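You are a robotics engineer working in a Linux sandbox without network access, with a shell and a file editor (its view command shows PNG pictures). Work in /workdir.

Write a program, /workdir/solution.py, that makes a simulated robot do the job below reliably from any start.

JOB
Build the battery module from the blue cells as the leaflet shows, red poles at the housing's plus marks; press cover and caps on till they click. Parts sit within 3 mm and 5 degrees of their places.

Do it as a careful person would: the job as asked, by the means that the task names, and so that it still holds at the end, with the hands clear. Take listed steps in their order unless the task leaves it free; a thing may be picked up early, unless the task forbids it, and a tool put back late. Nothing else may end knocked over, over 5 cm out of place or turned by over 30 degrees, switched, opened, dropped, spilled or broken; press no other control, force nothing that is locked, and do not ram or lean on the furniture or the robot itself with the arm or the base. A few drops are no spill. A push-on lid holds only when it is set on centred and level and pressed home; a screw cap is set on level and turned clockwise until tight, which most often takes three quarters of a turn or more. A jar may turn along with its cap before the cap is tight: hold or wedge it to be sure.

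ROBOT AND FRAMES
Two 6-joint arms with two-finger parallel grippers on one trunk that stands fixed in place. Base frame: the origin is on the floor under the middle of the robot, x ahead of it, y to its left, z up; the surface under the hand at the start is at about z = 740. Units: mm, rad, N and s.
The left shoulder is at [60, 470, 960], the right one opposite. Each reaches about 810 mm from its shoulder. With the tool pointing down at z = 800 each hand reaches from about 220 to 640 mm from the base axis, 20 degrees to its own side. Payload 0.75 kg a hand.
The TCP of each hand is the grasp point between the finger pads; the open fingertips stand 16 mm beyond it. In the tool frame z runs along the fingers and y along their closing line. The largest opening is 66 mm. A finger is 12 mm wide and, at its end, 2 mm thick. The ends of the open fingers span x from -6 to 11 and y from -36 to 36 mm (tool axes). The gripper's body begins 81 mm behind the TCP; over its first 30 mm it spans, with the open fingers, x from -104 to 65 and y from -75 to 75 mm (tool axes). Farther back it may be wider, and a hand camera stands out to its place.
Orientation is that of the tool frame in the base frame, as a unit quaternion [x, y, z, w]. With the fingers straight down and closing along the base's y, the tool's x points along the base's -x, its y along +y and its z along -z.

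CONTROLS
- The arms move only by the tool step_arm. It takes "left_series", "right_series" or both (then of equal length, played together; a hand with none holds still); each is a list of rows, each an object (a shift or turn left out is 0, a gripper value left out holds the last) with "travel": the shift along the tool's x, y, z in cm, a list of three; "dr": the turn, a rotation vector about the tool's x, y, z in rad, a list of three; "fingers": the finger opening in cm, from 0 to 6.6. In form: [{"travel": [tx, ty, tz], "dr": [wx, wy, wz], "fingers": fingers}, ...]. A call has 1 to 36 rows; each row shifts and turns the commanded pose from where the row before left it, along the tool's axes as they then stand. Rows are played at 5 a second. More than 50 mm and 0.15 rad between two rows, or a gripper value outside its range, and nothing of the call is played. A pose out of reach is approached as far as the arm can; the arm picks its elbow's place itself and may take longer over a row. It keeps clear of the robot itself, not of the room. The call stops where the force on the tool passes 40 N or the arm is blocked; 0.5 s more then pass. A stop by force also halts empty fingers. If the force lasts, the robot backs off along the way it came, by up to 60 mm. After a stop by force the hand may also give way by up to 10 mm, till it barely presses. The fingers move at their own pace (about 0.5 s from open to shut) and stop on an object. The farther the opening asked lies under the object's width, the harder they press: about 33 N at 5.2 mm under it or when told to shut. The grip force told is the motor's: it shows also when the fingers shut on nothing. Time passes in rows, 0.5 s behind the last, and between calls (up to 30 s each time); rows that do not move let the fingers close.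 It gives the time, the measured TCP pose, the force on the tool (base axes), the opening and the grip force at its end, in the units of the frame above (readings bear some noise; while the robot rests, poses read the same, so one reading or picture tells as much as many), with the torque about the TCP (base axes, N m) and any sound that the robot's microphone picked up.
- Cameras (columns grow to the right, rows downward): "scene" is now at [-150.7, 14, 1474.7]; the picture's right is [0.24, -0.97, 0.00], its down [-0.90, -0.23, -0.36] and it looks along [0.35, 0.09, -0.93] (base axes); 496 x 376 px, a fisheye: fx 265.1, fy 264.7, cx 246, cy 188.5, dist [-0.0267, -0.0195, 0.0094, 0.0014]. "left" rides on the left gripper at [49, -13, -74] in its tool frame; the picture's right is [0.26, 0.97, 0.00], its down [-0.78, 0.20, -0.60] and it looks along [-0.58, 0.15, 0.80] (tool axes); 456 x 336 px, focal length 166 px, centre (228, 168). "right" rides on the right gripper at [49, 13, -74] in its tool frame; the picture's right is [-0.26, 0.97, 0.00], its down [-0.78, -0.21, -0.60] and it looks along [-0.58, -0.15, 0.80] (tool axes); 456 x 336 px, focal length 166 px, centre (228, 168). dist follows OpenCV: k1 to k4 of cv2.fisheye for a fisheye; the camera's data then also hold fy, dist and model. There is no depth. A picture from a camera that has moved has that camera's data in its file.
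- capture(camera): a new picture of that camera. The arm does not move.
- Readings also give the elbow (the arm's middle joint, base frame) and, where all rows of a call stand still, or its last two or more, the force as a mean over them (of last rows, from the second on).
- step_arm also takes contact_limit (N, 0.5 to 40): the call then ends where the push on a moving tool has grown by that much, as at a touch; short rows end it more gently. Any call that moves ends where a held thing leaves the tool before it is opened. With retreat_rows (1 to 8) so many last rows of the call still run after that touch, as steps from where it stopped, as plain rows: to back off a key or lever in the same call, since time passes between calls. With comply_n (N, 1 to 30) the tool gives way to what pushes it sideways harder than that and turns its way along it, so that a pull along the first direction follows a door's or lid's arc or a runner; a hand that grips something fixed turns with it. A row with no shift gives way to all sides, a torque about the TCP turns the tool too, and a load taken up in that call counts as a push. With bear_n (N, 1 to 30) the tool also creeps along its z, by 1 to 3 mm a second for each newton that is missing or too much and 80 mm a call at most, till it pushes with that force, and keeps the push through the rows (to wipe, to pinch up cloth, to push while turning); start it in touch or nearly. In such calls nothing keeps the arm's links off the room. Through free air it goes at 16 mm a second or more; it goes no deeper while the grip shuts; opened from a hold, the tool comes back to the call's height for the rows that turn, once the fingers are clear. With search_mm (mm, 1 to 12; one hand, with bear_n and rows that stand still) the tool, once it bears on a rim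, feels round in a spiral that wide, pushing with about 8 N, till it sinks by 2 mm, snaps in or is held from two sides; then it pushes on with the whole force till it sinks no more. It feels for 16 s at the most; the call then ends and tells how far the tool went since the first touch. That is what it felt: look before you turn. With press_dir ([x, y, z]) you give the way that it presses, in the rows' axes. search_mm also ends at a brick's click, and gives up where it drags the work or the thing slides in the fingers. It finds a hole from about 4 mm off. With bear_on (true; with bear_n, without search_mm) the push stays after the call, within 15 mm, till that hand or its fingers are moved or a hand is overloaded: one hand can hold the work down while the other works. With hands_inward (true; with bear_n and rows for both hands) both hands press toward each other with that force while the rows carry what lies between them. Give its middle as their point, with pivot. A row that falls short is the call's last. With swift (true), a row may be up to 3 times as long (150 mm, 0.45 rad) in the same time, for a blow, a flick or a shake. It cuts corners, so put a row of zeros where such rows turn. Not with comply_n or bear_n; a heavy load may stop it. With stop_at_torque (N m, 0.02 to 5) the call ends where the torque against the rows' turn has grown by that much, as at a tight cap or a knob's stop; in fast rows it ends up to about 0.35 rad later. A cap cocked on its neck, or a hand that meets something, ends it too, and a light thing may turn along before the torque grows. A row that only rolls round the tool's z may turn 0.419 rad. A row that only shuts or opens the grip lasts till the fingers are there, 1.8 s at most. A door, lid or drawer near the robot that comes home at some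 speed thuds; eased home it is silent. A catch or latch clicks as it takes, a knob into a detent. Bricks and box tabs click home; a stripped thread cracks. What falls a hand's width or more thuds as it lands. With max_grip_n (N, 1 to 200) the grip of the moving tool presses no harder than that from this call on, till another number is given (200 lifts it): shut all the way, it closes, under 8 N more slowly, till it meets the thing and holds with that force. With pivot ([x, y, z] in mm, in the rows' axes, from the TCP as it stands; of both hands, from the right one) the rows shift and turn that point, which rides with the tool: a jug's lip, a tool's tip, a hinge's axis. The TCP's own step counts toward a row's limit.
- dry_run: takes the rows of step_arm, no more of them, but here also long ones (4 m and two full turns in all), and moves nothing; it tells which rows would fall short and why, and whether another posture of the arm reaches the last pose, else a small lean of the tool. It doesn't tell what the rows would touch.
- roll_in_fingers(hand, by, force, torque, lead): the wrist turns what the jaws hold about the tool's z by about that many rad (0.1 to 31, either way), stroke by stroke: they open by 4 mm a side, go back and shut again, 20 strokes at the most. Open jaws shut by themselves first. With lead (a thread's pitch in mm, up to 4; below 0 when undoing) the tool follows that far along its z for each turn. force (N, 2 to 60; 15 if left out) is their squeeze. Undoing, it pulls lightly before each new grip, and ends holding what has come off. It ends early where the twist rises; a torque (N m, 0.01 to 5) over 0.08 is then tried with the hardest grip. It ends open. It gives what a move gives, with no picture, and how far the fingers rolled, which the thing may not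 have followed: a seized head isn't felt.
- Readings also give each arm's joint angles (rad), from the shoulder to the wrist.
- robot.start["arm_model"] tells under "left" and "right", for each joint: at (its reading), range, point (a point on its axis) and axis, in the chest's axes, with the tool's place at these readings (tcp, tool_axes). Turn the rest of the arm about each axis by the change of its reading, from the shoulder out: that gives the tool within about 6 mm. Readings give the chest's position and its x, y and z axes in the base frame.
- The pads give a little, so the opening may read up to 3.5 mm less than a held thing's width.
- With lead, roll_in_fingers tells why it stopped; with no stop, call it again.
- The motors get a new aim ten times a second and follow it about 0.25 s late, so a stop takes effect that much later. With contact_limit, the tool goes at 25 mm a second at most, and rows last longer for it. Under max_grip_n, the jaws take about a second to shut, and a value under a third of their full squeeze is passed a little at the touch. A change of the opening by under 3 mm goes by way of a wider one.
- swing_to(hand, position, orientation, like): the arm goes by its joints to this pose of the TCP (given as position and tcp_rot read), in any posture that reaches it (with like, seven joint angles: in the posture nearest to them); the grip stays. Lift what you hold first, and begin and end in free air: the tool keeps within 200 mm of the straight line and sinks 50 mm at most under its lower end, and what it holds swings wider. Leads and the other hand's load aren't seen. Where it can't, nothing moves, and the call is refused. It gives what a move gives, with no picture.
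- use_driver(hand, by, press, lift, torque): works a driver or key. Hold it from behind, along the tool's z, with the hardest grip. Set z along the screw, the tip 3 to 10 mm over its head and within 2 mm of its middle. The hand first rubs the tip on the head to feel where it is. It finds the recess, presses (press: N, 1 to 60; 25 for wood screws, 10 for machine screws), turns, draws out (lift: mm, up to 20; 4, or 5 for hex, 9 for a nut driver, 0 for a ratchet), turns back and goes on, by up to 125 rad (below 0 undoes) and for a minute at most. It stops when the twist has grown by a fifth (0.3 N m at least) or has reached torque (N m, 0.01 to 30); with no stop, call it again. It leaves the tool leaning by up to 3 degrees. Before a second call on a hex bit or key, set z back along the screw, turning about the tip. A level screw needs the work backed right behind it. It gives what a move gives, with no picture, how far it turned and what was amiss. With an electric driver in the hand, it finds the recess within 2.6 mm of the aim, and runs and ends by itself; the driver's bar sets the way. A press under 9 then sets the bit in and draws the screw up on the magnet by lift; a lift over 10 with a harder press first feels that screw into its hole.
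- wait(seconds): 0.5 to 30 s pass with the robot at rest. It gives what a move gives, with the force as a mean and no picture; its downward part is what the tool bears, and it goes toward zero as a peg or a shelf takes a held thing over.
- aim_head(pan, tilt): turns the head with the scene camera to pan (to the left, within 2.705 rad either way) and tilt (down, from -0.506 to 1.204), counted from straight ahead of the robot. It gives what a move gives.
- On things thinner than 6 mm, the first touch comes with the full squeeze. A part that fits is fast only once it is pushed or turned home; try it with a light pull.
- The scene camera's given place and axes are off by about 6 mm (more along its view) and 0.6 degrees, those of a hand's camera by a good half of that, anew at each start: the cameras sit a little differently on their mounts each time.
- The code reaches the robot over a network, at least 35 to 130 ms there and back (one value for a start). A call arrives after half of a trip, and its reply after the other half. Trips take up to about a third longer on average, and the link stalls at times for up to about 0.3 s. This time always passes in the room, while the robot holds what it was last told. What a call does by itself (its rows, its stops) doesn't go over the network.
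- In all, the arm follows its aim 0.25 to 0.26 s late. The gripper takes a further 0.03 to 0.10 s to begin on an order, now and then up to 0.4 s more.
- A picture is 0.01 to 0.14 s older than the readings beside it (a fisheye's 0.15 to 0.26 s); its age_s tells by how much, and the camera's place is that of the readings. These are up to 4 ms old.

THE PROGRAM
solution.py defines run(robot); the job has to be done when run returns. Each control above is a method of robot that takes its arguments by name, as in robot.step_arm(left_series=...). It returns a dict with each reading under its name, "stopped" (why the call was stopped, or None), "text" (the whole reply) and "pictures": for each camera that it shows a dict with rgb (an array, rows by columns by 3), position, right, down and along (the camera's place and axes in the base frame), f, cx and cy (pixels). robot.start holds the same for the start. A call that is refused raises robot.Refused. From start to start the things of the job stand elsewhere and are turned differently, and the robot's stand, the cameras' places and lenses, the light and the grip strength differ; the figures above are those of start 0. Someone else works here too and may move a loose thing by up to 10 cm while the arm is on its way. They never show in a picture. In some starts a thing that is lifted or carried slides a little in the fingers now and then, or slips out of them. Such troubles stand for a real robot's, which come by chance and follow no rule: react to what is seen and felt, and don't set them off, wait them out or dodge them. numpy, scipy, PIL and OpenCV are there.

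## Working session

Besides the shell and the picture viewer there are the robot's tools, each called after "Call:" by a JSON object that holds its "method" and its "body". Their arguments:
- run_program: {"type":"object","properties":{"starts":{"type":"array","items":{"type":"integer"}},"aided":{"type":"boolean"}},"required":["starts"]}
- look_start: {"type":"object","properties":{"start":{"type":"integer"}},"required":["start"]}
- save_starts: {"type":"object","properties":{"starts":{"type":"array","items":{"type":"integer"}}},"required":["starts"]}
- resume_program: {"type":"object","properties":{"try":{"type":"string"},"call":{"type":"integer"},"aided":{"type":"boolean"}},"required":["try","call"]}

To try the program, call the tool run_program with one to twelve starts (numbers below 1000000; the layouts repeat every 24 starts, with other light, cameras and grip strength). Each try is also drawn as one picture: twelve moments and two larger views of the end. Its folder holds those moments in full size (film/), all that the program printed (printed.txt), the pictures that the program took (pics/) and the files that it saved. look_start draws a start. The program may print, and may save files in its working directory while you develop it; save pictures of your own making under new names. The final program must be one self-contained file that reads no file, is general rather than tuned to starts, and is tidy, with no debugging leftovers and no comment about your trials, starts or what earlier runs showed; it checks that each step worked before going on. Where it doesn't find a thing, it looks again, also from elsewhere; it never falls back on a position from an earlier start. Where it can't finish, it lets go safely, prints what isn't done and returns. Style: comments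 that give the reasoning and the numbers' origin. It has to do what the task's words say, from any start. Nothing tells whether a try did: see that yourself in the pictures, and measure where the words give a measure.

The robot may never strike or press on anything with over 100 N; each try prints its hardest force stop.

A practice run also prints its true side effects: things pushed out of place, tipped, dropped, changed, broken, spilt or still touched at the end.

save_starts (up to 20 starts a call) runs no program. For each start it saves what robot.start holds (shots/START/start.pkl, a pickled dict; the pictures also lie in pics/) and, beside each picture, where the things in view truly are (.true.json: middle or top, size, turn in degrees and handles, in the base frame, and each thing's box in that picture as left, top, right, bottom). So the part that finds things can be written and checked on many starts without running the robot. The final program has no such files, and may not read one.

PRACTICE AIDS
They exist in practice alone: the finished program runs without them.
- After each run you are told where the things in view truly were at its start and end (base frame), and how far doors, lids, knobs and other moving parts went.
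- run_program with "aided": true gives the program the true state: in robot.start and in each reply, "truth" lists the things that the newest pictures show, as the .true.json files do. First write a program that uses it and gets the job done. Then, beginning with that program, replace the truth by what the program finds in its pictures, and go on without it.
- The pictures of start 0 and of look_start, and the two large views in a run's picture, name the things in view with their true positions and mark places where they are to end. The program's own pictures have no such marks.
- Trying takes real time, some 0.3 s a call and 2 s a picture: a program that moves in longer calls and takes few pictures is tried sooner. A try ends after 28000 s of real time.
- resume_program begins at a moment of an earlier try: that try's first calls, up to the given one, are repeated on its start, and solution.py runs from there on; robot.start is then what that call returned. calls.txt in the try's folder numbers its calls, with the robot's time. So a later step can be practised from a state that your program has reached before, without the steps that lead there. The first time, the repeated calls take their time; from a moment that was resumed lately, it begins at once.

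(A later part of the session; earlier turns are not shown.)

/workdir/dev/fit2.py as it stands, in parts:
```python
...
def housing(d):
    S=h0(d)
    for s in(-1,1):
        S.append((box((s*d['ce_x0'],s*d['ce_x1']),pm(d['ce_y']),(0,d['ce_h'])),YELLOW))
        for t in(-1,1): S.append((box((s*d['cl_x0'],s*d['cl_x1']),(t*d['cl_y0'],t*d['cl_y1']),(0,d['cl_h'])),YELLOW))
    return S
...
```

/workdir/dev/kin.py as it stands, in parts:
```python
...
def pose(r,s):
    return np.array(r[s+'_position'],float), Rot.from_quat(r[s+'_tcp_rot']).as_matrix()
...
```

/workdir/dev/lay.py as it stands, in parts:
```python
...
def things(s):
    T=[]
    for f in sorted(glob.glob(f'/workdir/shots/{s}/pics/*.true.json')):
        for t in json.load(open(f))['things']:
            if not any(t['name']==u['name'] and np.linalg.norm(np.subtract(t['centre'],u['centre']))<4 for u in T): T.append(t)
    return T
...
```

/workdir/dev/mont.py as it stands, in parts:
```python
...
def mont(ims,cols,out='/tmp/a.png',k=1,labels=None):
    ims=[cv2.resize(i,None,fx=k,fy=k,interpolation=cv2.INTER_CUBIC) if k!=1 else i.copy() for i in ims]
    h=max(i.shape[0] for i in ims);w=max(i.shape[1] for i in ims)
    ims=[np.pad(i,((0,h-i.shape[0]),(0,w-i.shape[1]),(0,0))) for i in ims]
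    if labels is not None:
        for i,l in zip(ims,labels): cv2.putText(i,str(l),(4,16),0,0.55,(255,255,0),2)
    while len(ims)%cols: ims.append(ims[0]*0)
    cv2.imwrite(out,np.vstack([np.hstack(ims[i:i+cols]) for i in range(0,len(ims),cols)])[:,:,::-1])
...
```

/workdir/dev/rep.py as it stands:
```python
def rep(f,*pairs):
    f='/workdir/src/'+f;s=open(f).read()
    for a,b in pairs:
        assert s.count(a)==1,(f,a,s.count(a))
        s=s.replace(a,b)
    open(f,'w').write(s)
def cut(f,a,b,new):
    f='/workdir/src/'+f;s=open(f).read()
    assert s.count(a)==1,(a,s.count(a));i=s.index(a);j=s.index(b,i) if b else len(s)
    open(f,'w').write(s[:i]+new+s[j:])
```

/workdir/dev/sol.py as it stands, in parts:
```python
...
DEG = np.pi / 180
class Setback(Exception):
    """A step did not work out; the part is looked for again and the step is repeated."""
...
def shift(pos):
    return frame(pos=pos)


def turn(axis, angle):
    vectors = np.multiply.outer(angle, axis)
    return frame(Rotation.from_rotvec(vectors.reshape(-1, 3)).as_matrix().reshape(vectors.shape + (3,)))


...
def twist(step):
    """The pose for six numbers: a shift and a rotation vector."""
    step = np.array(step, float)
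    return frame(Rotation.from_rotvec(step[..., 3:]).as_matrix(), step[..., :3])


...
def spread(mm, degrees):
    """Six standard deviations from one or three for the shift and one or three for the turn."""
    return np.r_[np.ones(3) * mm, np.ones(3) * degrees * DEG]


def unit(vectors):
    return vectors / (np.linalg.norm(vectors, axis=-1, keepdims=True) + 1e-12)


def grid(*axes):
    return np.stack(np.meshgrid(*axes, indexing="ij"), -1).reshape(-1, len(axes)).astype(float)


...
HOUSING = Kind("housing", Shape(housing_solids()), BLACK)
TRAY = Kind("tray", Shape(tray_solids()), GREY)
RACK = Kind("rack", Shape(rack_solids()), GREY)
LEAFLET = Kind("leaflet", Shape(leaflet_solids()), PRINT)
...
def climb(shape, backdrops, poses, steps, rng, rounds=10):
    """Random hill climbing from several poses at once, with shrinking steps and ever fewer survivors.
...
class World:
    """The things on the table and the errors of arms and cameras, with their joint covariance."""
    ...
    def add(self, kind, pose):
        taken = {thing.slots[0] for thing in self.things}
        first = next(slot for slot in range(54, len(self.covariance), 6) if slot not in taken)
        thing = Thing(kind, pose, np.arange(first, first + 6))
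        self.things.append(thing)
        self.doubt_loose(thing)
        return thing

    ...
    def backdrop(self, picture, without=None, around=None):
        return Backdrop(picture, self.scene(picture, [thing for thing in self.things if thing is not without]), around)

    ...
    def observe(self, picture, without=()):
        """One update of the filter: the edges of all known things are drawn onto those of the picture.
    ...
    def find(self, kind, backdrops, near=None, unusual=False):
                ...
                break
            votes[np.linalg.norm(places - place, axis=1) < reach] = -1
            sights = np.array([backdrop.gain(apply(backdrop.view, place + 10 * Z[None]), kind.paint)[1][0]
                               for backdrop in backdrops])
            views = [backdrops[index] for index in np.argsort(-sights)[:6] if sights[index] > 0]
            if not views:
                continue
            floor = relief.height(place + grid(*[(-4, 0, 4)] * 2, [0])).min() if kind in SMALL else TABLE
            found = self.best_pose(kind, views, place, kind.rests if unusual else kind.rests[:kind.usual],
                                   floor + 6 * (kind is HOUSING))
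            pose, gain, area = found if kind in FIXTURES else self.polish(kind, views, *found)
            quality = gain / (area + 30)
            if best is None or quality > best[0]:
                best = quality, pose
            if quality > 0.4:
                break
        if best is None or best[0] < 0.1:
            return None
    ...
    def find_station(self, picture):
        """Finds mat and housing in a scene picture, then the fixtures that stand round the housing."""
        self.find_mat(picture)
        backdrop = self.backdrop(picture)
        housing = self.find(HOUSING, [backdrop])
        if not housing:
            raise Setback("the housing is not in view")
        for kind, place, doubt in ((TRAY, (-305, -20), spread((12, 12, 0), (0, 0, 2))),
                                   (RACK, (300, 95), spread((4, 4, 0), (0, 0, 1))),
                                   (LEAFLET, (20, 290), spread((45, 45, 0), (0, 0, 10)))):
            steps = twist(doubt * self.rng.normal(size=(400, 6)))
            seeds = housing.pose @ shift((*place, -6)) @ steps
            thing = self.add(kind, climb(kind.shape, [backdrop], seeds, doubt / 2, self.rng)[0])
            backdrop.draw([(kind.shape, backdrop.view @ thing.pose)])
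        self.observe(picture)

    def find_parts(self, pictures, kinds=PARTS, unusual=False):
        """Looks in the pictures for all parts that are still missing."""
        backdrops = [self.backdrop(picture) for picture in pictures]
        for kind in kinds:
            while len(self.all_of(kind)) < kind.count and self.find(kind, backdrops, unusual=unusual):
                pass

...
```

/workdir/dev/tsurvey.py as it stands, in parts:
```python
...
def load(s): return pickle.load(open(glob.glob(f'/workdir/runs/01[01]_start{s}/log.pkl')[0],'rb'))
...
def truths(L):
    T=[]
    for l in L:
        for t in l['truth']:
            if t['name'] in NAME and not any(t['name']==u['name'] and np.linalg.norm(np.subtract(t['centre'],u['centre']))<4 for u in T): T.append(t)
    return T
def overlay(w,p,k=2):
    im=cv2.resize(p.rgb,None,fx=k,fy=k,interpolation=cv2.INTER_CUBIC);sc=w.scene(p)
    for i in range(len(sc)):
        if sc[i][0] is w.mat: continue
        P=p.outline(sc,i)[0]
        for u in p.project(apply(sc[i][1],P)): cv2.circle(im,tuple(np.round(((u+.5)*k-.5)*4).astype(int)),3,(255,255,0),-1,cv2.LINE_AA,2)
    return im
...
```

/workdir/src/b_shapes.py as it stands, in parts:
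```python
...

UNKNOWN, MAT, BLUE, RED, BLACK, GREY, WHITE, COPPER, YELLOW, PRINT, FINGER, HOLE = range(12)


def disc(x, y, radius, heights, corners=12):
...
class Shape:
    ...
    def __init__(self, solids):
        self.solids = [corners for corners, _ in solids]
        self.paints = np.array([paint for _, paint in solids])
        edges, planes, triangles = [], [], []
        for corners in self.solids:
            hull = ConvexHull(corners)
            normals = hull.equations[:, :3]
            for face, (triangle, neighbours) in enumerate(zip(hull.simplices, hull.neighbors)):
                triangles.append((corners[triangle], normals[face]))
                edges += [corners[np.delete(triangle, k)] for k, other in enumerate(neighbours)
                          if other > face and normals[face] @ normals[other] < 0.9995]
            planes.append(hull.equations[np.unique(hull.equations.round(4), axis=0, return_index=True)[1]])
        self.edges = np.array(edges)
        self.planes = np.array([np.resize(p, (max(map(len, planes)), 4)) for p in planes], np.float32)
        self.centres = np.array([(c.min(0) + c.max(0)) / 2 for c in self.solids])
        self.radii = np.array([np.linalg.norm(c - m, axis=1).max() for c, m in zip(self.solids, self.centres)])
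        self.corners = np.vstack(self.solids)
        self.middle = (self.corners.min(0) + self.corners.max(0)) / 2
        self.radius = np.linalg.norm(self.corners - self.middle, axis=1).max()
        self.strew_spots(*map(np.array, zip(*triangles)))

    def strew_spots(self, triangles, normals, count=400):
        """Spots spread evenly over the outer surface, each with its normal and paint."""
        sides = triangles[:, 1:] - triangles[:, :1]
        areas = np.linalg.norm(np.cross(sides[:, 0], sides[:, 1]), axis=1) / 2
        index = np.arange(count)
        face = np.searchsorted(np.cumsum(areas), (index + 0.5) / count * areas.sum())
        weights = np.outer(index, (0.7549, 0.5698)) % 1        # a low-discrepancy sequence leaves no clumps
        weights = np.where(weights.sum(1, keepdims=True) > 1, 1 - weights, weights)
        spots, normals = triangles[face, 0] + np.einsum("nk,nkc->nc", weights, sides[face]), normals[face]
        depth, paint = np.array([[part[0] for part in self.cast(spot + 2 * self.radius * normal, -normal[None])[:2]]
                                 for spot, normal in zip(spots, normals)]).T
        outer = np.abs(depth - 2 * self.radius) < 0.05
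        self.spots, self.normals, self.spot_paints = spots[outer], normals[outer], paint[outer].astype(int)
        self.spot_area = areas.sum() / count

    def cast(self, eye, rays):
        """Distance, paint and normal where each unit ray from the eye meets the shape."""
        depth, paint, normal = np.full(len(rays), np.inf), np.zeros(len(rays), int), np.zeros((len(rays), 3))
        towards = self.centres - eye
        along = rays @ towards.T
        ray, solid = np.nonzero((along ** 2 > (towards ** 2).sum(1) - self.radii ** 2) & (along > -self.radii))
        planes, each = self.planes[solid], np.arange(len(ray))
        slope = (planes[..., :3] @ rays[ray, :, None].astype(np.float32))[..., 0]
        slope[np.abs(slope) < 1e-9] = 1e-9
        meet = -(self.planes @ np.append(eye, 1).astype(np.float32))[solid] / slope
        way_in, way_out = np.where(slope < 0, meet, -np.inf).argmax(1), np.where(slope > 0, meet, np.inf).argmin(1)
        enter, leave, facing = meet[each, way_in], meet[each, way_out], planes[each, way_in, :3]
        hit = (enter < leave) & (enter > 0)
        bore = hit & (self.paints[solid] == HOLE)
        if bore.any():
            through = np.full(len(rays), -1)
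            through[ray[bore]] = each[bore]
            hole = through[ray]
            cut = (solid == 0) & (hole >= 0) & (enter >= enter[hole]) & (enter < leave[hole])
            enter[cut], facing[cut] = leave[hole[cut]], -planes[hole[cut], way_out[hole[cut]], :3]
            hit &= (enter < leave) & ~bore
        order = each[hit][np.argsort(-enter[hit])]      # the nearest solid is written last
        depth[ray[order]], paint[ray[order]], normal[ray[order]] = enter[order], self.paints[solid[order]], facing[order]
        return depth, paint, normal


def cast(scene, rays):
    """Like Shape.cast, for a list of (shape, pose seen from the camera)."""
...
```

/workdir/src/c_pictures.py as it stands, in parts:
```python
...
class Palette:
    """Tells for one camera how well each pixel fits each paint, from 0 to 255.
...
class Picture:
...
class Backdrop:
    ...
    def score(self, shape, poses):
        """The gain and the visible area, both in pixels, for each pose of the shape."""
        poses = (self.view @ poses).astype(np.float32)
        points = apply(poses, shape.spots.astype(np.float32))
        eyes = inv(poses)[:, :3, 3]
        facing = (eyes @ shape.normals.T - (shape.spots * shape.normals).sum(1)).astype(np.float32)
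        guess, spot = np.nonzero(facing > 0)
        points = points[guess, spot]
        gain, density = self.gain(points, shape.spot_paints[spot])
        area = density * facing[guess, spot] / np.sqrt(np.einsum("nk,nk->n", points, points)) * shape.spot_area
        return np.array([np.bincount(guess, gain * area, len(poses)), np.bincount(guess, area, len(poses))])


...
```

```bash
cd /workdir; cat dev/tsurvey.py; cat build.sh; cat dev/survey_run.py; cat dev/rep.py; cat dev/lay.py; cat dev/mont.py
```

```text
import time,sys,pickle,glob
from sol import *
import sol
from mont import mont
np.set_printoptions(precision=2,suppress=True,linewidth=170)
def load(s): return pickle.load(open(glob.glob(f'/workdir/runs/01[01]_start{s}/log.pkl')[0],'rb'))
NAME={'blue cell':CELL,'module housing':HOUSING,'busbar carrier':CARRIER,'copper strap':COPPER_STRAP,'silver strap':SILVER_STRAP,'busbar cover':COVER,'red pole cap':RED_CAP,'black pole cap':BLACK_CAP,'module leaflet':LEAFLET}
def truths(L):
    T=[]
    for l in L:
        for t in l['truth']:
            if t['name'] in NAME and not any(t['name']==u['name'] and np.linalg.norm(np.subtract(t['centre'],u['centre']))<4 for u in T): T.append(t)
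    return T
def overlay(w,p,k=2):
    im=cv2.resize(p.rgb,None,fx=k,fy=k,interpolation=cv2.INTER_CUBIC);sc=w.scene(p)
    for i in range(len(sc)):
        if sc[i][0] is w.mat: continue
        P=p.outline(sc,i)[0]
        for u in p.project(apply(sc[i][1],P)): cv2.circle(im,tuple(np.round(((u+.5)*k-.5)*4).astype(int)),3,(255,255,0),-1,cv2.LINE_AA,2)
    return im
def compare(w,T,verbose=False):
    pairs=[];out=[]
    for th in w.things:
        c=[t for t in T if NAME[t['name']] is th.kind]
        if not c:
            if th.kind not in FIXTURES: out.append(f'EXTRA {th.kind.name} {th.middle.round()} q{th.quality:.2f}')
            continue
        t=min(c,key=lambda t:np.linalg.norm(t['centre']-th.middle))
        if np.linalg.norm(t['centre']-th.middle)>28: out.append(f'EXTRA {th.kind.name} {th.middle.round()} q{getattr(th,"quality",0):.2f}')
        else: pairs.append((th,t))
    out+=[f"MISS {t['name']} {t['centre']}" for t in T if not any(t is u for _,u in pairs)]
    A=np.array([th.middle for th,t in pairs if th.kind is not LEAFLET]);B=np.array([t['centre'] for th,t in pairs if th.kind is not LEAFLET])
    R=Rotation.align_vectors(B-B.mean(0),A-A.mean(0))[0];g=R.as_rotvec()/DEG;E=[]
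    for th,t in pairs:
        e=R.apply(th.middle-A.mean(0))+B.mean(0)-t['centre'];M=R.as_matrix()@th.pose[:3,:3]
        tilt=np.degrees(np.arccos(np.clip(M[2,2],-1,1)));dy=0
        if t['tilt']<20 and 'cap' not in t['name']:
            per=180 if th.kind in(COPPER_STRAP,SILVER_STRAP,COVER) else 360
            dy=(np.degrees(np.arctan2(M[1,0],M[0,0]))-t['yaw']+per/2)%per-per/2
        if th.kind is not LEAFLET: E.append(np.linalg.norm(e))
        if verbose or np.linalg.norm(e)>(8 if th.kind is LEAFLET else 2.5) or abs(dy)>3 or abs(tilt-t['tilt'])>2.5: out.append(f"{th.kind.name} {t['centre']} e{e.round(1)} yaw{dy:.1f} tilt{tilt:.1f}/{t['tilt']} q{getattr(th,'quality',0):.2f}")
    return f'n={len(w.things)-4} gauge {(A-B).mean(0).round(1)} {g.round(1)} med {np.median(E):.1f} minq {min(getattr(t,"quality",1) for t in w.things):.2f}',out
def survey(s,idx=None):
    L=load(s);P={c:Palette() for c in('scene','left','right')}
    ps=[Picture(l['cam'],l['pic'],P[l['cam']],l['r']) for i,l in enumerate(L) if idx is None or i in idx]
    w=World();w.find_station(ps[0]);w.take_stock(ps)
    return w,ps,truths(L)
if __name__=='__main__':
    for s in eval(sys.argv[1]):
        t=time.time();w,ps,T=survey(s);a,out=compare(w,T,len(sys.argv)>2)
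        print(s,'%.0fs'%(time.time()-t),a,*['\n    '+o for o in out],flush=True)
        pickle.dump([(th.kind.name,th.pose) for th in w.things]+[w.bare,w.mat.solids[0],w.errors],open(f'/tmp/w{s}.pkl','wb'))
        if len(sys.argv)>2: mont([overlay(w,ps[i]) for i in eval(sys.argv[2])],3,k=.65)
#!/bin/bash
# build.sh [tail]: concatenates src/*.py (and a dev-only tail) into solution.py
cd /workdir; cat src/*.py > dev/sol.py; cat src/*.py $1 > solution.py
import sys; sys.path.insert(0,'/workdir/dev')
from ex import *
SURVEY=[(370,140,980,-15,8),(330,110,970,-125,-5),(470,250,980,-90,10),(520,110,980,-50,28),(600,230,1020,-15,22),(560,330,1020,110,-8),(540,450,1020,0,0),(350,400,990,20,-12),(300,300,990,-140,-15)]
def run(robot):
    e=Ex(robot)
    e.rep=lambda *a:None
    e.cap=e.cap
    for side,g in(('left',1),('right',-1)):
        e.go(side,[220,g*560,1080],Rz(g*30)@DOWN)
    e.r=robot.aim_head(pan=0.05,tilt=0.85);e.cap('scene')
    for side,g in(('left',1),('right',-1)):
        Q=q6(e.r,side);home=Q.copy();p,R=pose(e.r,side);e.swing(side,p,R)
        def mv(q):
            nonlocal Q,p,R
            rw=[];n=int(np.abs(q-Q).max()/.1+np.linalg.norm(fk(side,q)[0]-p)/60)+1
            for f in np.arange(1,n+1)/n:
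                p1,R1=fk(side,Q+f*(q-Q));rw+=rows(p,R,p1,R1);p,R=p1,R1
            rw+=[{}]*2
            for i in range(0,len(rw),36): e.r=robot.step_arm(**{side+'_series':rw[i:i+36]})
            Q=q
            if e.r['stopped']: print(side,q,e.r['stopped'])
        for x,y,z,yaw,tilt in SURVEY:
            mv(ik(side,np.array([x,g*y,z],float),Rz(g*yaw)@Ry(-tilt)@DOWN)[0]);e.cap(side)
        mv(home)
    e.save()
def rep(f,*pairs):
    f='/workdir/src/'+f;s=open(f).read()
    for a,b in pairs:
        assert s.count(a)==1,(f,a,s.count(a))
        s=s.replace(a,b)
    open(f,'w').write(s)
def cut(f,a,b,new):
    f='/workdir/src/'+f;s=open(f).read()
    assert s.count(a)==1,(a,s.count(a));i=s.index(a);j=s.index(b,i) if b else len(s)
    open(f,'w').write(s[:i]+new+s[j:])
import json,glob,numpy as np
def things(s):
    T=[]
    for f in sorted(glob.glob(f'/workdir/shots/{s}/pics/*.true.json')):
        for t in json.load(open(f))['things']:
            if not any(t['name']==u['name'] and np.linalg.norm(np.subtract(t['centre'],u['centre']))<4 for u in T): T.append(t)
    return T
if __name__=='__main__':
  for s in range(24):
    T=things(s);o=[]
    for t in T:
        x,y,z=t['centre'];d=[np.linalg.norm([x-60,y-g*470,z+200-960]) for g in(1,-1)]
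        n=t['name']
        tag={'blue cell':'C','module housing':'H','busbar carrier':'K','copper strap':'s','silver strap':'S','busbar cover':'V','red pole cap':'r','black pole cap':'b'}.get(n,n)
        odd=(t['tilt']!=0) or (t['foot_top_z'][0] not in(740,746)) or (tag in 'sSrbV' and t['foot_top_z'][0]!=740)
        if tag in'HKV' or odd or min(d)>570 or x>570: o.append(f"{tag}({x:.0f},{y:.0f}|{t['yaw']:.0f}"+(f" t{t['tilt']} z{t['foot_top_z'][0]:.0f}-{t['foot_top_z'][1]:.0f}" if odd else'')+(f" d{min(d):.0f}" if min(d)>570 else'')+')')
    print(s,len(T),' '.join(o))
import sys,cv2,pickle,numpy as np
def mont(ims,cols,out='/tmp/a.png',k=1,labels=None):
    ims=[cv2.resize(i,None,fx=k,fy=k,interpolation=cv2.INTER_CUBIC) if k!=1 else i.copy() for i in ims]
    h=max(i.shape[0] for i in ims);w=max(i.shape[1] for i in ims)
    ims=[np.pad(i,((0,h-i.shape[0]),(0,w-i.shape[1]),(0,0))) for i in ims]
    if labels is not None:
        for i,l in zip(ims,labels): cv2.putText(i,str(l),(4,16),0,0.55,(255,255,0),2)
    while len(ims)%cols: ims.append(ims[0]*0)
    cv2.imwrite(out,np.vstack([np.hstack(ims[i:i+cols]) for i in range(0,len(ims),cols)])[:,:,::-1])
if __name__=='__main__':
    L=pickle.load(open(sys.argv[1]+'/log.pkl','rb'))
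    idx=eval(sys.argv[2]);cols=int(sys.argv[3]);k=float(sys.argv[4])
    mont([np.ascontiguousarray(L[i]['pic']['rgb']) for i in idx],cols,sys.argv[5] if len(sys.argv)>5 else '/tmp/a.png',k,list(idx))
    print(len(L))
```

View /workdir/start0/pics/000_scene.png

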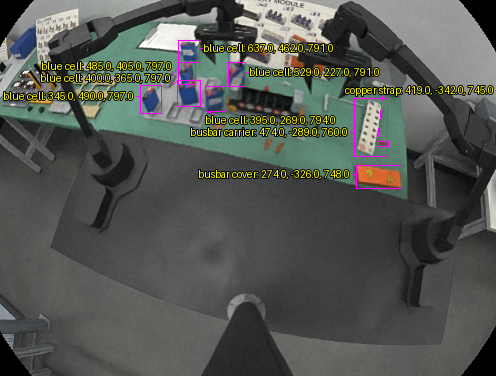

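```bash
cd /workdir/dev; cat > /tmp/e.py <<'E'
from rep import *
rep('d_world.py',('''            raise Setback("the housing is not in view")
''','''            raise Setback("the housing is not in view")
        if housing.pose[0, 1] < 0:      # its marks are too small to tell from here; they face the worker's side
            housing.pose = housing.pose @ turn(Z, np.pi)
'''))
E
python3 /tmp/e.py 2>&1 || PYTHONPATH=. python3 /tmp/e.py; cd ..; cat src/*.py > dev/sol.py; cd dev; OMP_NUM_THREADS=1 python3 tsurvey.py "[49]" "(1,2,3,10,11,12)"
```

```text
Traceback (most recent call last):
  File "/tmp/e.py", line 1, in <module>
    from rep import *
ModuleNotFoundError: No module named 'rep'
49 19s n=17 gauge [6.7 4.3 2.3] [-0.3  0.4 -0.3] med 1.5 minq 0.37 
    EXTRA silver strap [374. 274. 745.] q0.96 
    MISS silver strap [607.0, 203.0, 745.0] 
    housing [485.0, 50.0, 793.0] e[-0.1  0.9 -0.7] yaw0.1 tilt0.2/0 q0.50 
    leaflet [757.0, -25.0, 873.0] e[1.8 0.2 0.9] yaw0.2 tilt0.5/0 q0.00 
    cell [432.0, 531.0, 753.0] e[-0.5  1.2  1.9] yaw0.0 tilt91.6/90 q0.70 
    cell [648.0, 301.0, 791.0] e[0.1 0.3 0.2] yaw0.3 tilt0.6/0 q0.60 
    cell [653.0, 405.0, 791.0] e[ 0.5  0.1 -0.2] yaw0.5 tilt0.7/0 q0.53 
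    cell [454.0, 276.0, 797.0] e[-0.5  0.5  1.4] yaw-0.1 tilt0.9/0 q0.44 
    cell [397.0, 396.0, 797.0] e[-0.1  0.7  1.7] yaw0.0 tilt1.2/0 q0.46 
    cell [535.0, 355.0, 797.0] e[0.4 1.3 0.6] yaw0.1 tilt0.4/0 q0.37 
    carrier [577.0, -250.0, 761.0] e[ 0.1 -1.1  2.3] yaw-180.0 tilt0.8/0 q0.71 
    cover [438.0, -245.0, 748.0] e[-0.3 -1.3  0.3] yaw0.2 tilt0.5/0 q0.91 
    copper strap [598.0, -68.0, 745.0] e[ 1.5 -0.9 -1.9] yaw0.5 tilt0.5/0 q0.67 
    copper strap [360.0, -120.0, 745.0] e[-0.8 -0.8  0.6] yaw-0.6 tilt1.6/0 q0.78 
    copper strap [570.0, 88.0, 745.0] e[ 2.3  0.  -2.7] yaw-0.3 tilt0.5/0 q0.64 
    copper strap [397.0, -357.0, 745.0] e[-0.5 -0.9  0.5] yaw2.0 tilt0.5/0 q0.58 
    copper strap [318.0, -85.0, 745.0] e[-0.4 -1.4  1. ] yaw0.5 tilt0.8/0 q0.69 
    red cap [301.0, 295.0, 750.0] e[-1.3  0.  -2.4] yaw0.0 tilt0.5/0 q0.41 
    silver strap [337.0, 156.0, 745.0] e[-0.1  1.5 -1.6] yaw-0.0 tilt0.5/0 q0.77 
    black cap [331.0, -13.0, 750.0] e[-0.4 -0.2 -1. ] yaw0.0 tilt0.5/0 q0.48
```

```bash
cd /workdir/dev; python3 - <<'E'
s=open('tsurvey.py').read()
s=s.replace("R=Rotation.align_vectors(B-B.mean(0),A-A.mean(0))[0];g=R.as_rotvec()/DEG;E=[]","A[:,2]=B[:,2]=0;R=Rotation.align_vectors(B-B.mean(0),A-A.mean(0))[0];g=R.as_rotvec()[2]/DEG;E=[];sc=np.sqrt(((A-A.mean(0))**2).sum()/((B-B.mean(0))**2).sum())")
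s=s.replace("{g.round(1)} med","{g:.1f} scale {sc:.4f} med")
s=s.replace("(8 if th.kind is LEAFLET else 2.5) or abs(dy)>3 or abs(tilt-t['tilt'])>2.5","(12 if th.kind is LEAFLET else LIM) or abs(dy)>LIM+1 or abs(tilt-t['tilt'])>LIM+1")
s=s.replace("def load(s)","LIM=5\ndef load(s)")
open('tsurvey.py','w').write(s)
E
OMP_NUM_THREADS=1 python3 tsurvey.py "[49]" "(1,2,3,10,11,12)"
```

```text
49 19s n=17 gauge [6.7 4.3 0. ] -0.3 scale 1.0029 med 2.0 minq 0.37 
    EXTRA silver strap [374. 274. 745.] q0.96 
    MISS silver strap [607.0, 203.0, 745.0] 
    housing [485.0, 50.0, 793.0] e[-0.3  0.7  1.5] yaw0.0 tilt0.3/0 q0.50 
    leaflet [757.0, -25.0, 873.0] e[ 1.  -0.4  4.5] yaw0.2 tilt0.2/0 q0.00 
    cell [432.0, 531.0, 753.0] e[-0.3  1.3  6.2] yaw0.0 tilt91.5/90 q0.70 
    cell [648.0, 301.0, 791.0] e[-0.   0.2  4.7] yaw0.3 tilt0.2/0 q0.60 
    cell [653.0, 405.0, 791.0] e[ 0.4 -0.1  4.9] yaw0.5 tilt0.3/0 q0.53 
    cell [454.0, 276.0, 797.0] e[-0.6  0.3  4.5] yaw-0.1 tilt0.6/0 q0.44 
    cell [397.0, 396.0, 797.0] e[-0.2  0.6  5.1] yaw0.0 tilt0.7/0 q0.46 
    cell [535.0, 355.0, 797.0] e[0.2 1.1 4.7] yaw0.1 tilt0.7/0 q0.37 
    carrier [577.0, -250.0, 761.0] e[ 0.  -1.1  3.5] yaw180.0 tilt1.2/0 q0.71 
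    cover [438.0, -245.0, 748.0] e[-0.3 -1.2  0.7] yaw0.1 tilt0.0/0 q0.91 
    copper strap [598.0, -68.0, 745.0] e[ 1.6 -0.8  0.5] yaw0.5 tilt0.0/0 q0.67 
    copper strap [360.0, -120.0, 745.0] e[-0.7 -0.7  1.2] yaw-0.6 tilt1.3/0 q0.78 
    copper strap [570.0, 88.0, 745.0] e[2.4 0.1 0.3] yaw-0.3 tilt0.0/0 q0.64 
    copper strap [397.0, -357.0, 745.0] e[-0.5 -0.7  0.1] yaw2.0 tilt0.0/0 q0.58 
    copper strap [318.0, -85.0, 745.0] e[-0.3 -1.3  1.5] yaw0.5 tilt0.3/0 q0.69 
    red cap [301.0, 295.0, 750.0] e[-1.1  0.1 -0.1] yaw0.0 tilt0.0/0 q0.41 
    silver strap [337.0, 156.0, 745.0] e[0.  1.6 0.2] yaw-0.1 tilt0.0/0 q0.77 
    black cap [331.0, -13.0, 750.0] e[-0.4 -0.  -0.1] yaw0.0 tilt0.0/0 q0.48
```

View /tmp/a.png

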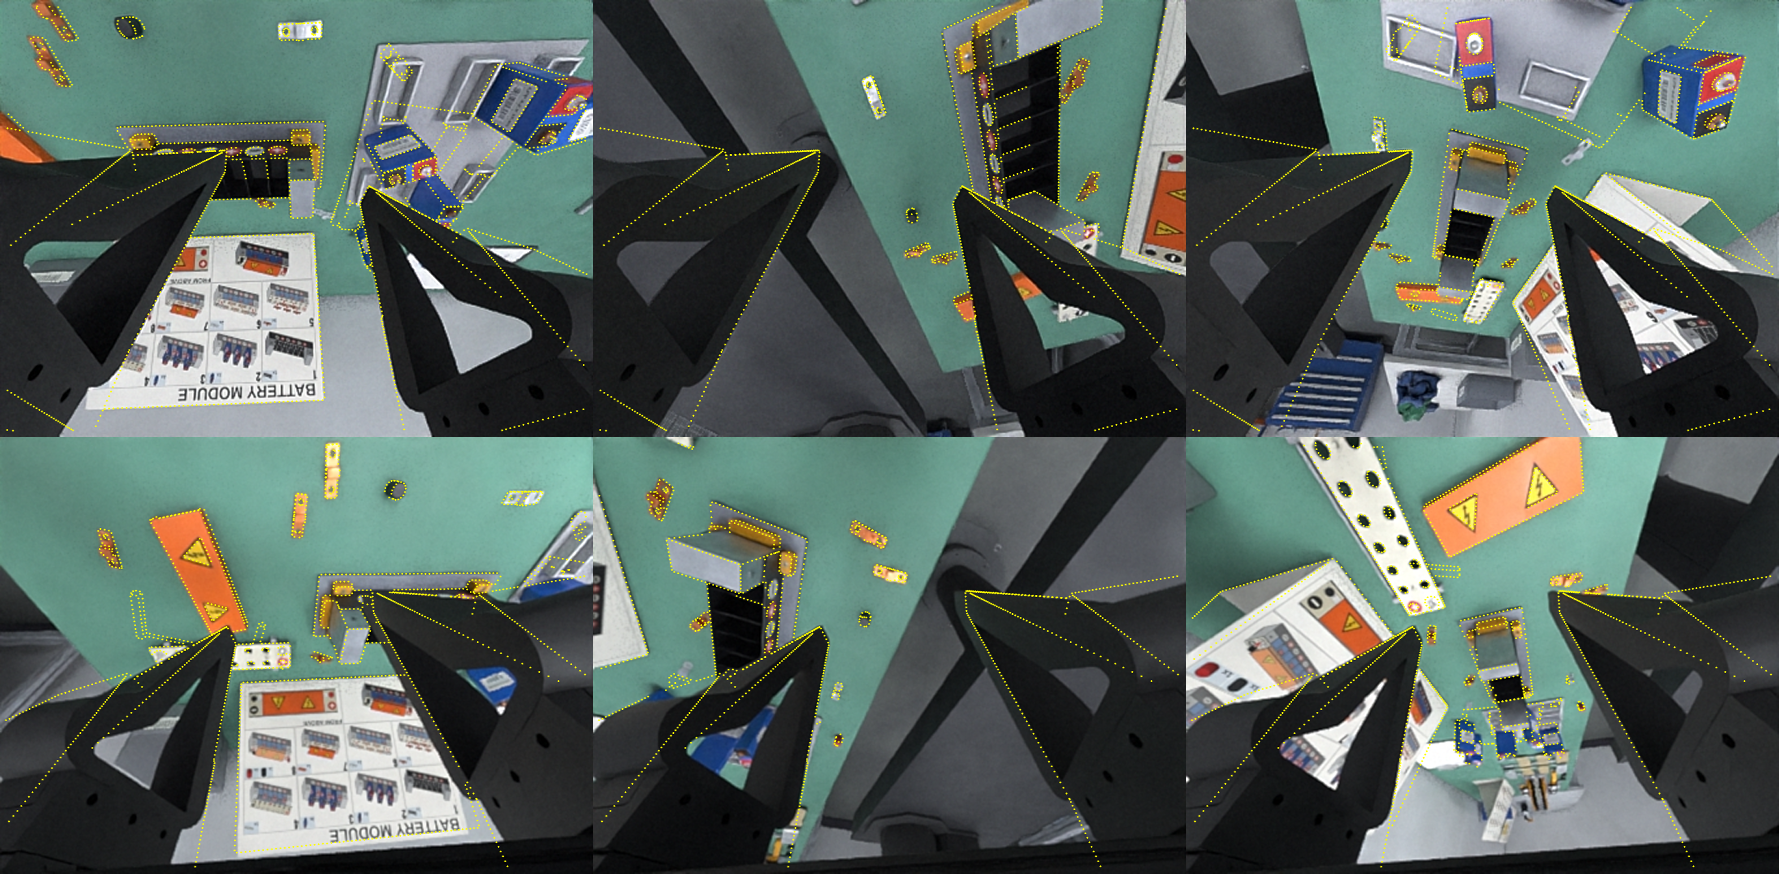

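```bash
cd /workdir/dev; cat > /tmp/e.py <<'E'
from rep import *
rep('d_world.py',('''kind.rests[:kind.usual],
                                   floor + 6 * (kind is HOUSING))''','kind.rests[:kind.usual], floor)'))
cut('d_world.py','''        for kind, place, doubt in ((TRAY''','''    def find_parts''','''        for _ in range(3):
            housing.pose = climb(HOUSING.shape, [self.backdrop(picture, housing)], housing.pose[None].repeat(12, 0),
                                 spread((8, 8, 0), (0, 0, 5)), self.rng)[0]
        self.observe(picture)
        for kind, place in ((TRAY, (-305, -20, -6)), (RACK, (300, 95, -6))):
            self.add(kind, housing.pose @ shift(place))
        doubt = spread((45, 45, 0), (0, 0, 10))
        seeds = housing.pose @ shift((20, 290, -6)) @ twist(doubt * self.rng.normal(size=(400, 6)))
        self.add(LEAFLET, climb(LEAFLET.shape, [self.backdrop(picture)], seeds, doubt / 2, self.rng)[0])
        self.observe(picture)

''')
E
PYTHONPATH=. python3 /tmp/e.py; cd ..; cat src/*.py > dev/sol.py; cd dev; sed -i "s/if np.linalg.norm(t\['centre'\]-th.middle)>28/if th.kind is HOUSING: t['centre'][2]=790\n        if np.linalg.norm(t['centre']-th.middle)>28/" tsurvey.py; export OMP_NUM_THREADS=1; python3 tsurvey.py "range(48,60)" > /tmp/o1 & python3 tsurvey.py "range(60,72)" > /tmp/o2; wait; cat /tmp/o1 /tmp/o2 | cut -c1-120
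```

```text
48 16s n=17 gauge [-0.5  3.3  0. ] -0.2 scale 1.0007 med 0.4 minq 0.43 
    EXTRA copper strap [461.  -0. 768.] q0.44 
    MISS copper strap [291.0, 20.0, 745.0]
49 25s n=15 gauge [14.9  2.9  0. ] 0.5 scale 1.0052 med 3.1 minq 0.15 
    EXTRA cell [461. 528. 728.] q0.18 
    EXTRA carrier [876. 520. 767.] q0.84 
    EXTRA copper strap [802. 474. 745.] q0.19 
    EXTRA red cap [409. 413. 756.] q0.38 
    EXTRA silver strap [ 577. -150.  745.] q0.92 
    EXTRA silver strap [374. 288. 745.] q0.89 
    EXTRA black cap [ 751. -462.  750.] q0.31 
    MISS blue cell [454.0, 276.0, 797.0] 
    MISS blue cell [535.0, 355.0, 797.0] 
    MISS blue cell [653.0, 405.0, 791.0] 
    MISS busbar carrier [577.0, -250.0, 761.0] 
    MISS copper strap [570.0, 88.0, 745.0] 
    MISS silver strap [337.0, 156.0, 745.0] 
    MISS black pole cap [331.0, -13.0, 750.0] 
    MISS silver strap [607.0, 203.0, 745.0] 
    MISS red pole cap [301.0, 295.0, 750.0] 
    copper strap [397.0, -357.0, 745.0] e[-7.2  1.2  0.1] yaw1.4 tilt0.0/0 q0.62
50 18s n=17 gauge [-0.4  5.4  0. ] 0.1 scale 0.9997 med 0.4 minq 0.34
51 18s n=17 gauge [0.5 0.9 0. ] 0.2 scale 1.0015 med 0.7 minq 0.18
52 15s n=17 gauge [-6.2  2.9  0. ] -0.2 scale 1.0019 med 0.7 minq 0.40 
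    EXTRA carrier [ 376. -394.  756.] q0.83 
    MISS busbar carrier [411.0, -397.0, 756.0]
53 14s n=17 gauge [-0.6  6.1  0. ] -0.2 scale 1.0010 med 0.6 minq 0.44
54 16s n=17 gauge [ 2.7 -4.9  0. ] 0.4 scale 1.0013 med 0.9 minq 0.26
55 27s n=15 gauge [15.9  3.1  0. ] 4.6 scale 0.9848 med 4.3 minq 0.10 
    EXTRA leaflet [767. -72. 872.] q0.00 
    EXTRA cell [303. 274. 728.] q0.40 
    EXTRA cell [332. 242. 778.] q0.21 
    EXTRA cell [719. 208. 742.] q0.21 
    EXTRA cell [676. 198. 793.] q0.15 
    EXTRA cell [686. 168. 727.] q0.12 
    EXTRA cell [663. 374. 792.] q0.14 
    EXTRA carrier [ 571. -113.  756.] q0.41 
    EXTRA copper strap [ 408. -295.  764.] q0.14 
    EXTRA copper strap [ 424. -320.  745.] q0.11 
    EXTRA red cap [ 860. -311.  750.] q0.59 
    EXTRA silver strap [ 659. -279.  745.] q0.69 
    EXTRA silver strap [ 706. -299.  745.] q0.77 
    EXTRA black cap [ 686. -468.  750.] q0.38 
    MISS blue cell [245.0, 228.0, 753.0] 
    MISS blue cell [395.0, 267.0, 797.0] 
    MISS blue cell [375.0, 470.0, 791.0] 
    MISS blue cell [592.0, 161.0, 753.0] 
    MISS blue cell [639.0, 227.0, 791.0] 
    MISS blue cell [589.0, 341.0, 791.0] 
    MISS busbar carrier [554.0, -83.0, 749.0] 
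    MISS copper strap [602.0, -336.0, 745.0] 
    MISS copper strap [292.0, -382.0, 745.0] 
    MISS copper strap [479.0, -255.0, 745.0] 
    MISS copper strap [282.0, -154.0, 745.0] 
    MISS silver strap [525.0, 91.0, 745.0] 
    MISS silver strap [447.0, -380.0, 745.0] 
    MISS red pole cap [341.0, 153.0, 750.0] 
    MISS black pole cap [268.0, -8.0, 750.0] 
    MISS module leaflet [739.0, -66.0, 873.0] 
    copper strap [298.0, -265.0, 745.0] e[0.2 5.9 0.1] yaw2.3 tilt0.0/0 q0.10
56 13s n=17 gauge [ 0.9 -5.8  0. ] 0.6 scale 1.0013 med 0.9 minq 0.45
57 13s n=17 gauge [2.5 1.8 0. ] 0.3 scale 1.0018 med 0.7 minq 0.31
58 13s n=17 gauge [-3.6  5.   0. ] -0.3 scale 1.0016 med 0.7 minq 0.30
59 13s n=17 gauge [7.  1.3 0. ] -0.1 scale 1.0019 med 0.7 minq 0.44
60 18s n=17 gauge [1.8 0.9 0. ] 0.3 scale 1.0005 med 0.6 minq 0.36 
    EXTRA black cap [ 745. -437.  750.] q0.68 
    MISS black pole cap [617.0, 153.0, 750.0]
61 16s n=17 gauge [-3.  -1.1  0. ] -0.3 scale 1.0018 med 0.7 minq 0.33 
    carrier [566.0, -319.0, 761.0] e[ 0.5 -0.7  0.1] yaw-179.7 tilt0.1/0 q0.70Traceback (most recent call last):
  File "/workdir/dev/tsurvey.py", line 52, in <module>
    t=time.time();w,ps,T=survey(s);a,out=compare(w,T,len(sys.argv)>2)
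                                         ~~~~~~~^^^^^^^^^^^^^^^^^^^^^
  File "/workdir/dev/tsurvey.py", line 35, in compare
    A[:,2]=B[:,2]=0;R=Rotation.align_vectors(B-B.mean(0),A-A.mean(0))[0];g=R.as_rotvec()[2]/DEG;E=[];sc=np.sqrt(((A-A.mean(0))**2).sum()/((B-B.mean(0))**2).sum())
    ~^^^^^
IndexError: too many indices for array: array is 1-dimensional, but 2 were indexed
```

```bash
cd /workdir/dev; cat > thouse.py <<'E'
from tsurvey import *
ims=[]
for s in eval(sys.argv[1]):
    L=load(s);p=Picture('scene',L[0]['pic'],Palette(),L[0]['r']);w=World();t0=time.time();w.find_station(p)
    h=w.things[0];t=[t for t in truths(L) if t['name']=='module housing'][0];lf=[t for t in truths(L) if t['name']=='module leaflet'][0];l=w.things[3]
    print(s,(h.middle-t['centre']).round(),round(np.degrees(np.arctan2(h.pose[1,0],h.pose[0,0]))+90,1),'q%.2f'%getattr(h,'quality',0),(l.middle-lf['centre']).round(),round(np.degrees(np.arctan2(l.pose[1,0],l.pose[0,0]))-lf['yaw'],1),'%.1fs'%(time.time()-t0))
    ims.append(overlay(w,p,3)[150:750,200:1400])
if len(ims)<7: mont(ims,2,k=.75)
E
export OMP_NUM_THREADS=1; python3 thouse.py "range(48,72)" | paste - - ; python3 thouse.py "[49,55,62,50]" >/dev/null
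```

```text
48 [-3.  5. -3.] 0.6 q0.55 [ 2.  6. -2.] 0.9 0.2s	49 [14. -2. -3.] -4.5 q0.50 [13. -1. -2.] 0.3 0.2s
50 [-2.  9. -3.] -0.0 q0.49 [-1. 12. -2.] 0.7 0.2s	51 [ 2.  1. -3.] -0.1 q0.48 [ 8.  1. -1.] 1.2 0.2s
52 [-11.   4.  -3.] 0.7 q0.48 [-8.  3. -2.] 0.6 0.2s	53 [-1.  8. -3.] -0.1 q0.48 [ 4.  8. -2.] 0.6 0.2s
54 [ 0. -7. -3.] -0.2 q0.50 [  4. -13.  -2.] -0.3 0.2s	55 [43. -7. -3.] -14.1 q0.49 [25.  1. -2.] 0.0 0.2s
56 [-4. -7. -3.] -0.5 q0.45 [  1. -13.  -2.] -0.1 0.2s	57 [ 3.  3. -3.] -0.5 q0.47 [ 6. -2. -1.] -0.0 0.2s
58 [-6.  7. -3.] 0.3 q0.49 [-3.  9. -2.] 0.9 0.2s	59 [ 8.  2. -3.] 0.1 q0.47 [12.  2. -1.] -0.4 0.2s
60 [-1.  2. -3.] -0.6 q0.49 [ 3.  1. -2.] -0.1 0.2s	61 [-4. -2. -3.] 0.9 q0.49 [-2.  1. -2.] 1.1 0.2s
62 [34. -6. -3.] -10.2 q0.47 [ 7.  2. -2.] 0.8 0.2s	63 [ 4.  8. -3.] -0.5 q0.58 [ 9.  7. -2.] -0.4 0.2s
64 [13.  1. -3.] 0.1 q0.47 [19.  2. -1.] -0.7 0.2s	65 [18. -1. -3.] -0.4 q0.51 [25. -1. -1.] 0.4 0.2s
66 [-4.  6. -3.] -0.5 q0.45 [-7.  5. -1.] -2.6 0.2s	67 [ 9. -1. -3.] -0.8 q0.55 [15. -5. -1.] -1.1 0.2s
68 [11.  9. -3.] -0.0 q0.56 [16. 11. -2.] 0.2 0.2s	69 [ 6.  9. -3.] -0.8 q0.51 [11.  8. -2.] -0.6 0.2s
70 [-5.  2. -3.] 0.4 q0.49 [-2.  3. -2.] 0.6 0.2s	71 [-1. -5. -3.] 0.4 q0.43 [ 3. -5. -2.] -0.2 0.2s
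```

View /tmp/a.png

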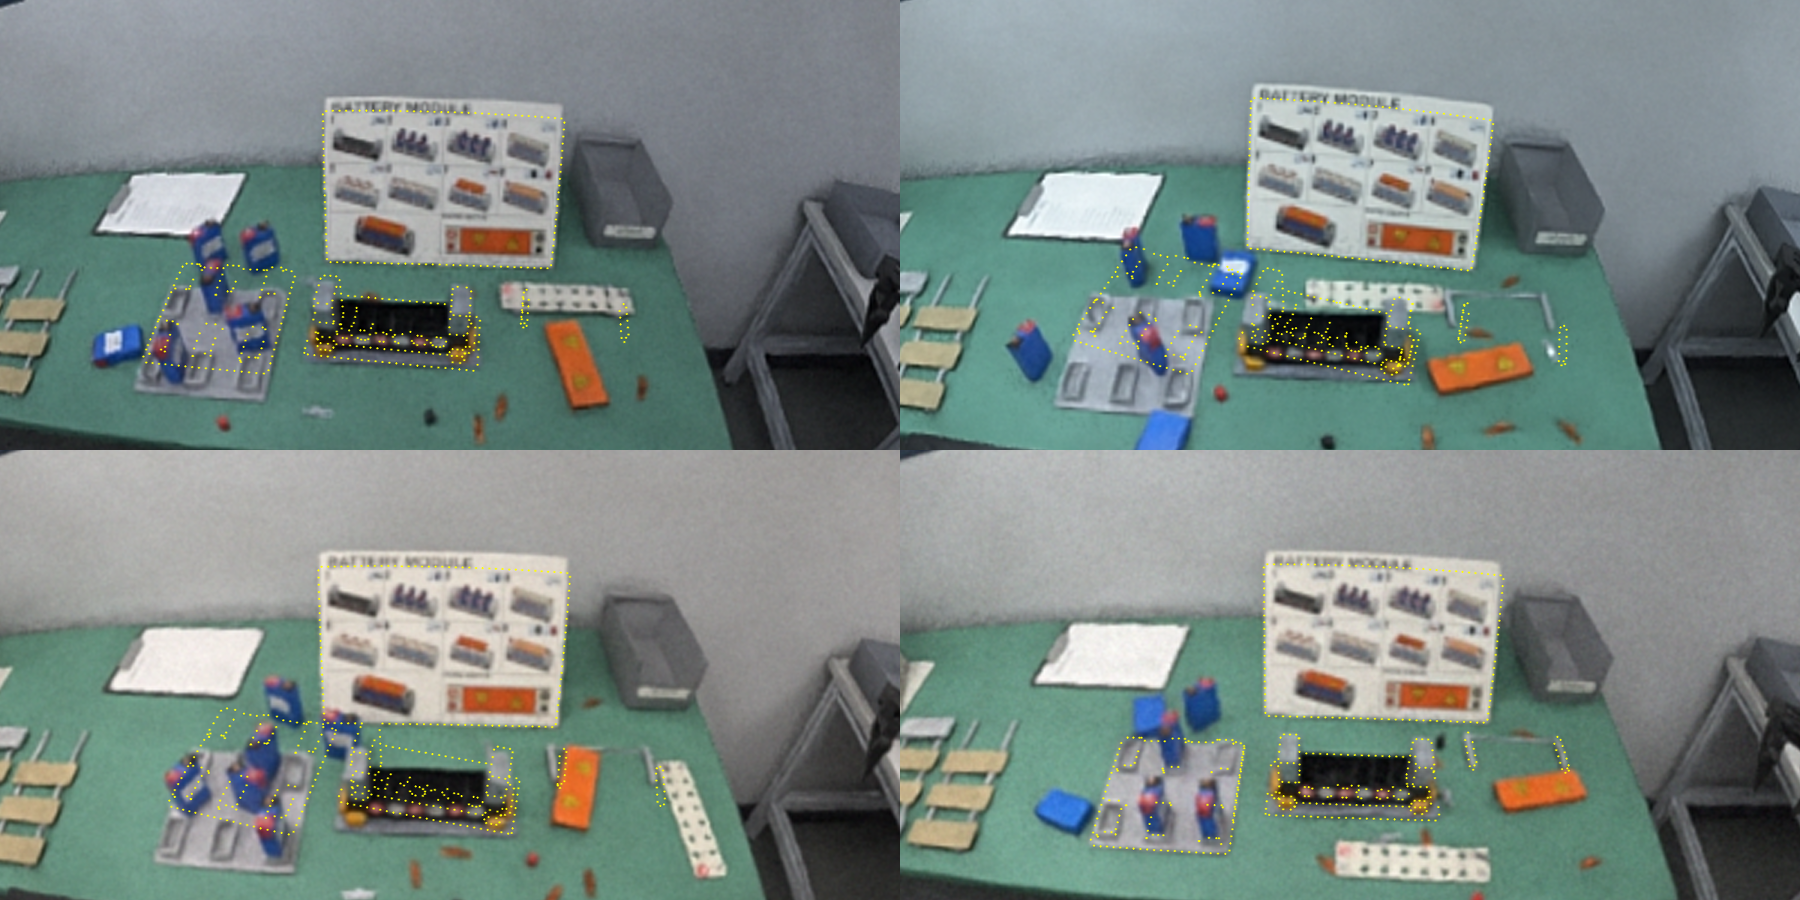

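```bash
cd /workdir/dev; cat > /tmp/e.py <<'E'
from rep import *
cut('b_shapes.py','    def strew_spots','    def cast(self','''    def strew_spots(self, triangles, normals, paints, count=500):
        """Spots spread evenly over the surface, and from which of the OUTLOOKS the shape itself leaves each in view."""
        sides = triangles[:, 1:] - triangles[:, :1]
        areas = np.linalg.norm(np.cross(sides[:, 0], sides[:, 1]), axis=1) / 2
        index = np.arange(count)
        face = np.searchsorted(np.cumsum(areas), (index + 0.5) / count * areas.sum())
        weights = np.outer(index, (0.7549, 0.5698)) % 1        # a low-discrepancy sequence leaves no clumps
        weights = np.where(weights.sum(1, keepdims=True) > 1, 1 - weights, weights)
        spots = triangles[face, 0] + np.einsum("nk,nkc->nc", weights, sides[face])
        in_view = np.array([abs(self.cast(eye, unit(spots - eye))[0] - np.linalg.norm(spots - eye, axis=1)) < 0.05
                            for eye in self.middle + 6 * self.radius * OUTLOOKS])
        outer = in_view.any(0)
        self.spots, self.normals, self.spot_paints = spots[outer], normals[face[outer]], paints[face[outer]]
        self.in_view, self.spot_area = in_view[:, outer], areas.sum() / count

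''')
rep('b_shapes.py',('for corners in self.solids:\n            hull','for corners, paint in solids:\n            hull'),
('triangles.append((corners[triangle], normals[face]))','triangles.append((corners[triangle], normals[face], paint))'),
('''range(12)
''','''range(12)
OUTLOOKS = unit(np.array([way for way in grid(*[np.arange(-5, 6, 2)] * 3) if abs(way).max() == 5]))
'''))
rep('c_pictures.py',("np.nonzero(facing > 0)","np.nonzero((facing > 0) & shape.in_view[((eyes - shape.middle) @ OUTLOOKS.T).argmax(1)])"))
E
PYTHONPATH=. python3 /tmp/e.py; cd ..; cat src/*.py > dev/sol.py; cd dev; export OMP_NUM_THREADS=1; time python3 -c "import sol; print([len(k.shape.spots) for k in sol.FIXTURES+sol.PARTS])";  python3 thouse.py "range(48,72)" | paste - -
```

```text
[351, 460, 495, 500, 374, 398, 443, 386, 500, 386, 500]
48 [-6.  8. -3.] 0.8 q0.83 [-1. 11. -2.] 1.2 0.3s	49 [-1.  2. -3.] 0.3 q0.78 [ 3.  3. -2.] 1.0 0.3s
50 [-0.  6. -3.] 0.0 q0.78 [ 2.  9. -2.] 0.7 0.3s	51 [-0.  1. -3.] 0.0 q0.75 [ 6.  2. -2.] 1.3 0.3s
52 [-10.   6.  -3.] 0.6 q0.66 [-7.  5. -2.] 0.6 0.3s	53 [-0. 10. -3.] 0.1 q0.75 [ 6. 10. -2.] 0.9 0.3s
54 [ 2. -5. -3.] 0.3 q0.78 [ 7. -9. -2.] 0.2 0.3s	55 [19.  4. -3.] 0.4 q0.79 [28.  3. -1.] 0.1 0.3s
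56 [-7. -7. -3.] -0.4 q0.73 [ -2. -12.  -2.] -0.0 0.3s	57 [ 3.  2. -3.] -0.3 q0.79 [ 7. -3. -2.] 0.1 0.3s
58 [-7.  4. -3.] 0.5 q0.75 [-2.  7. -2.] 0.9 0.3s	59 [ 3.  3. -3.] 0.4 q0.72 [ 7.  4. -2.] 0.0 0.3s
60 [ 1.  3. -3.] -0.6 q0.72 [ 6.  2. -2.] -0.2 0.3s	61 [-2. -1. -3.] 1.1 q0.72 [ 1.  3. -2.] 1.4 0.3s
62 [ 6.  4. -3.] 0.2 q0.78 [11.  5. -2.] 0.5 0.3s	63 [ 2. 11. -3.] -0.4 q0.80 [ 7. 10. -2.] -0.3 0.3s
64 [12.  3. -3.] 0.3 q0.80 [19.  4. -1.] -0.6 0.3s	65 [18. -2. -3.] -0.5 q0.75 [25. -3. -1.] 0.4 0.3s
66 [-2.  7. -3.] -0.1 q0.74 [ 3.  7. -2.] 0.2 0.3s	67 [ 6. -3. -3.] -1.0 q0.79 [12. -8. -1.] -1.2 0.3s
68 [10. 10. -3.] -0.4 q0.77 [ 6. 12. -1.] 22.8 0.3s	69 [ 9. 13. -3.] -0.6 q0.77 [15. 14. -2.] -0.4 0.3s
70 [-4.  1. -3.] 0.3 q0.68 [ 0.  2. -2.] 0.1 0.3s	71 [-1. -6. -3.] 0.3 q0.78 [ 3. -6. -2.] -0.3 0.3s
real	0m0.764s
user	0m0.740s
sys	0m0.024s
```

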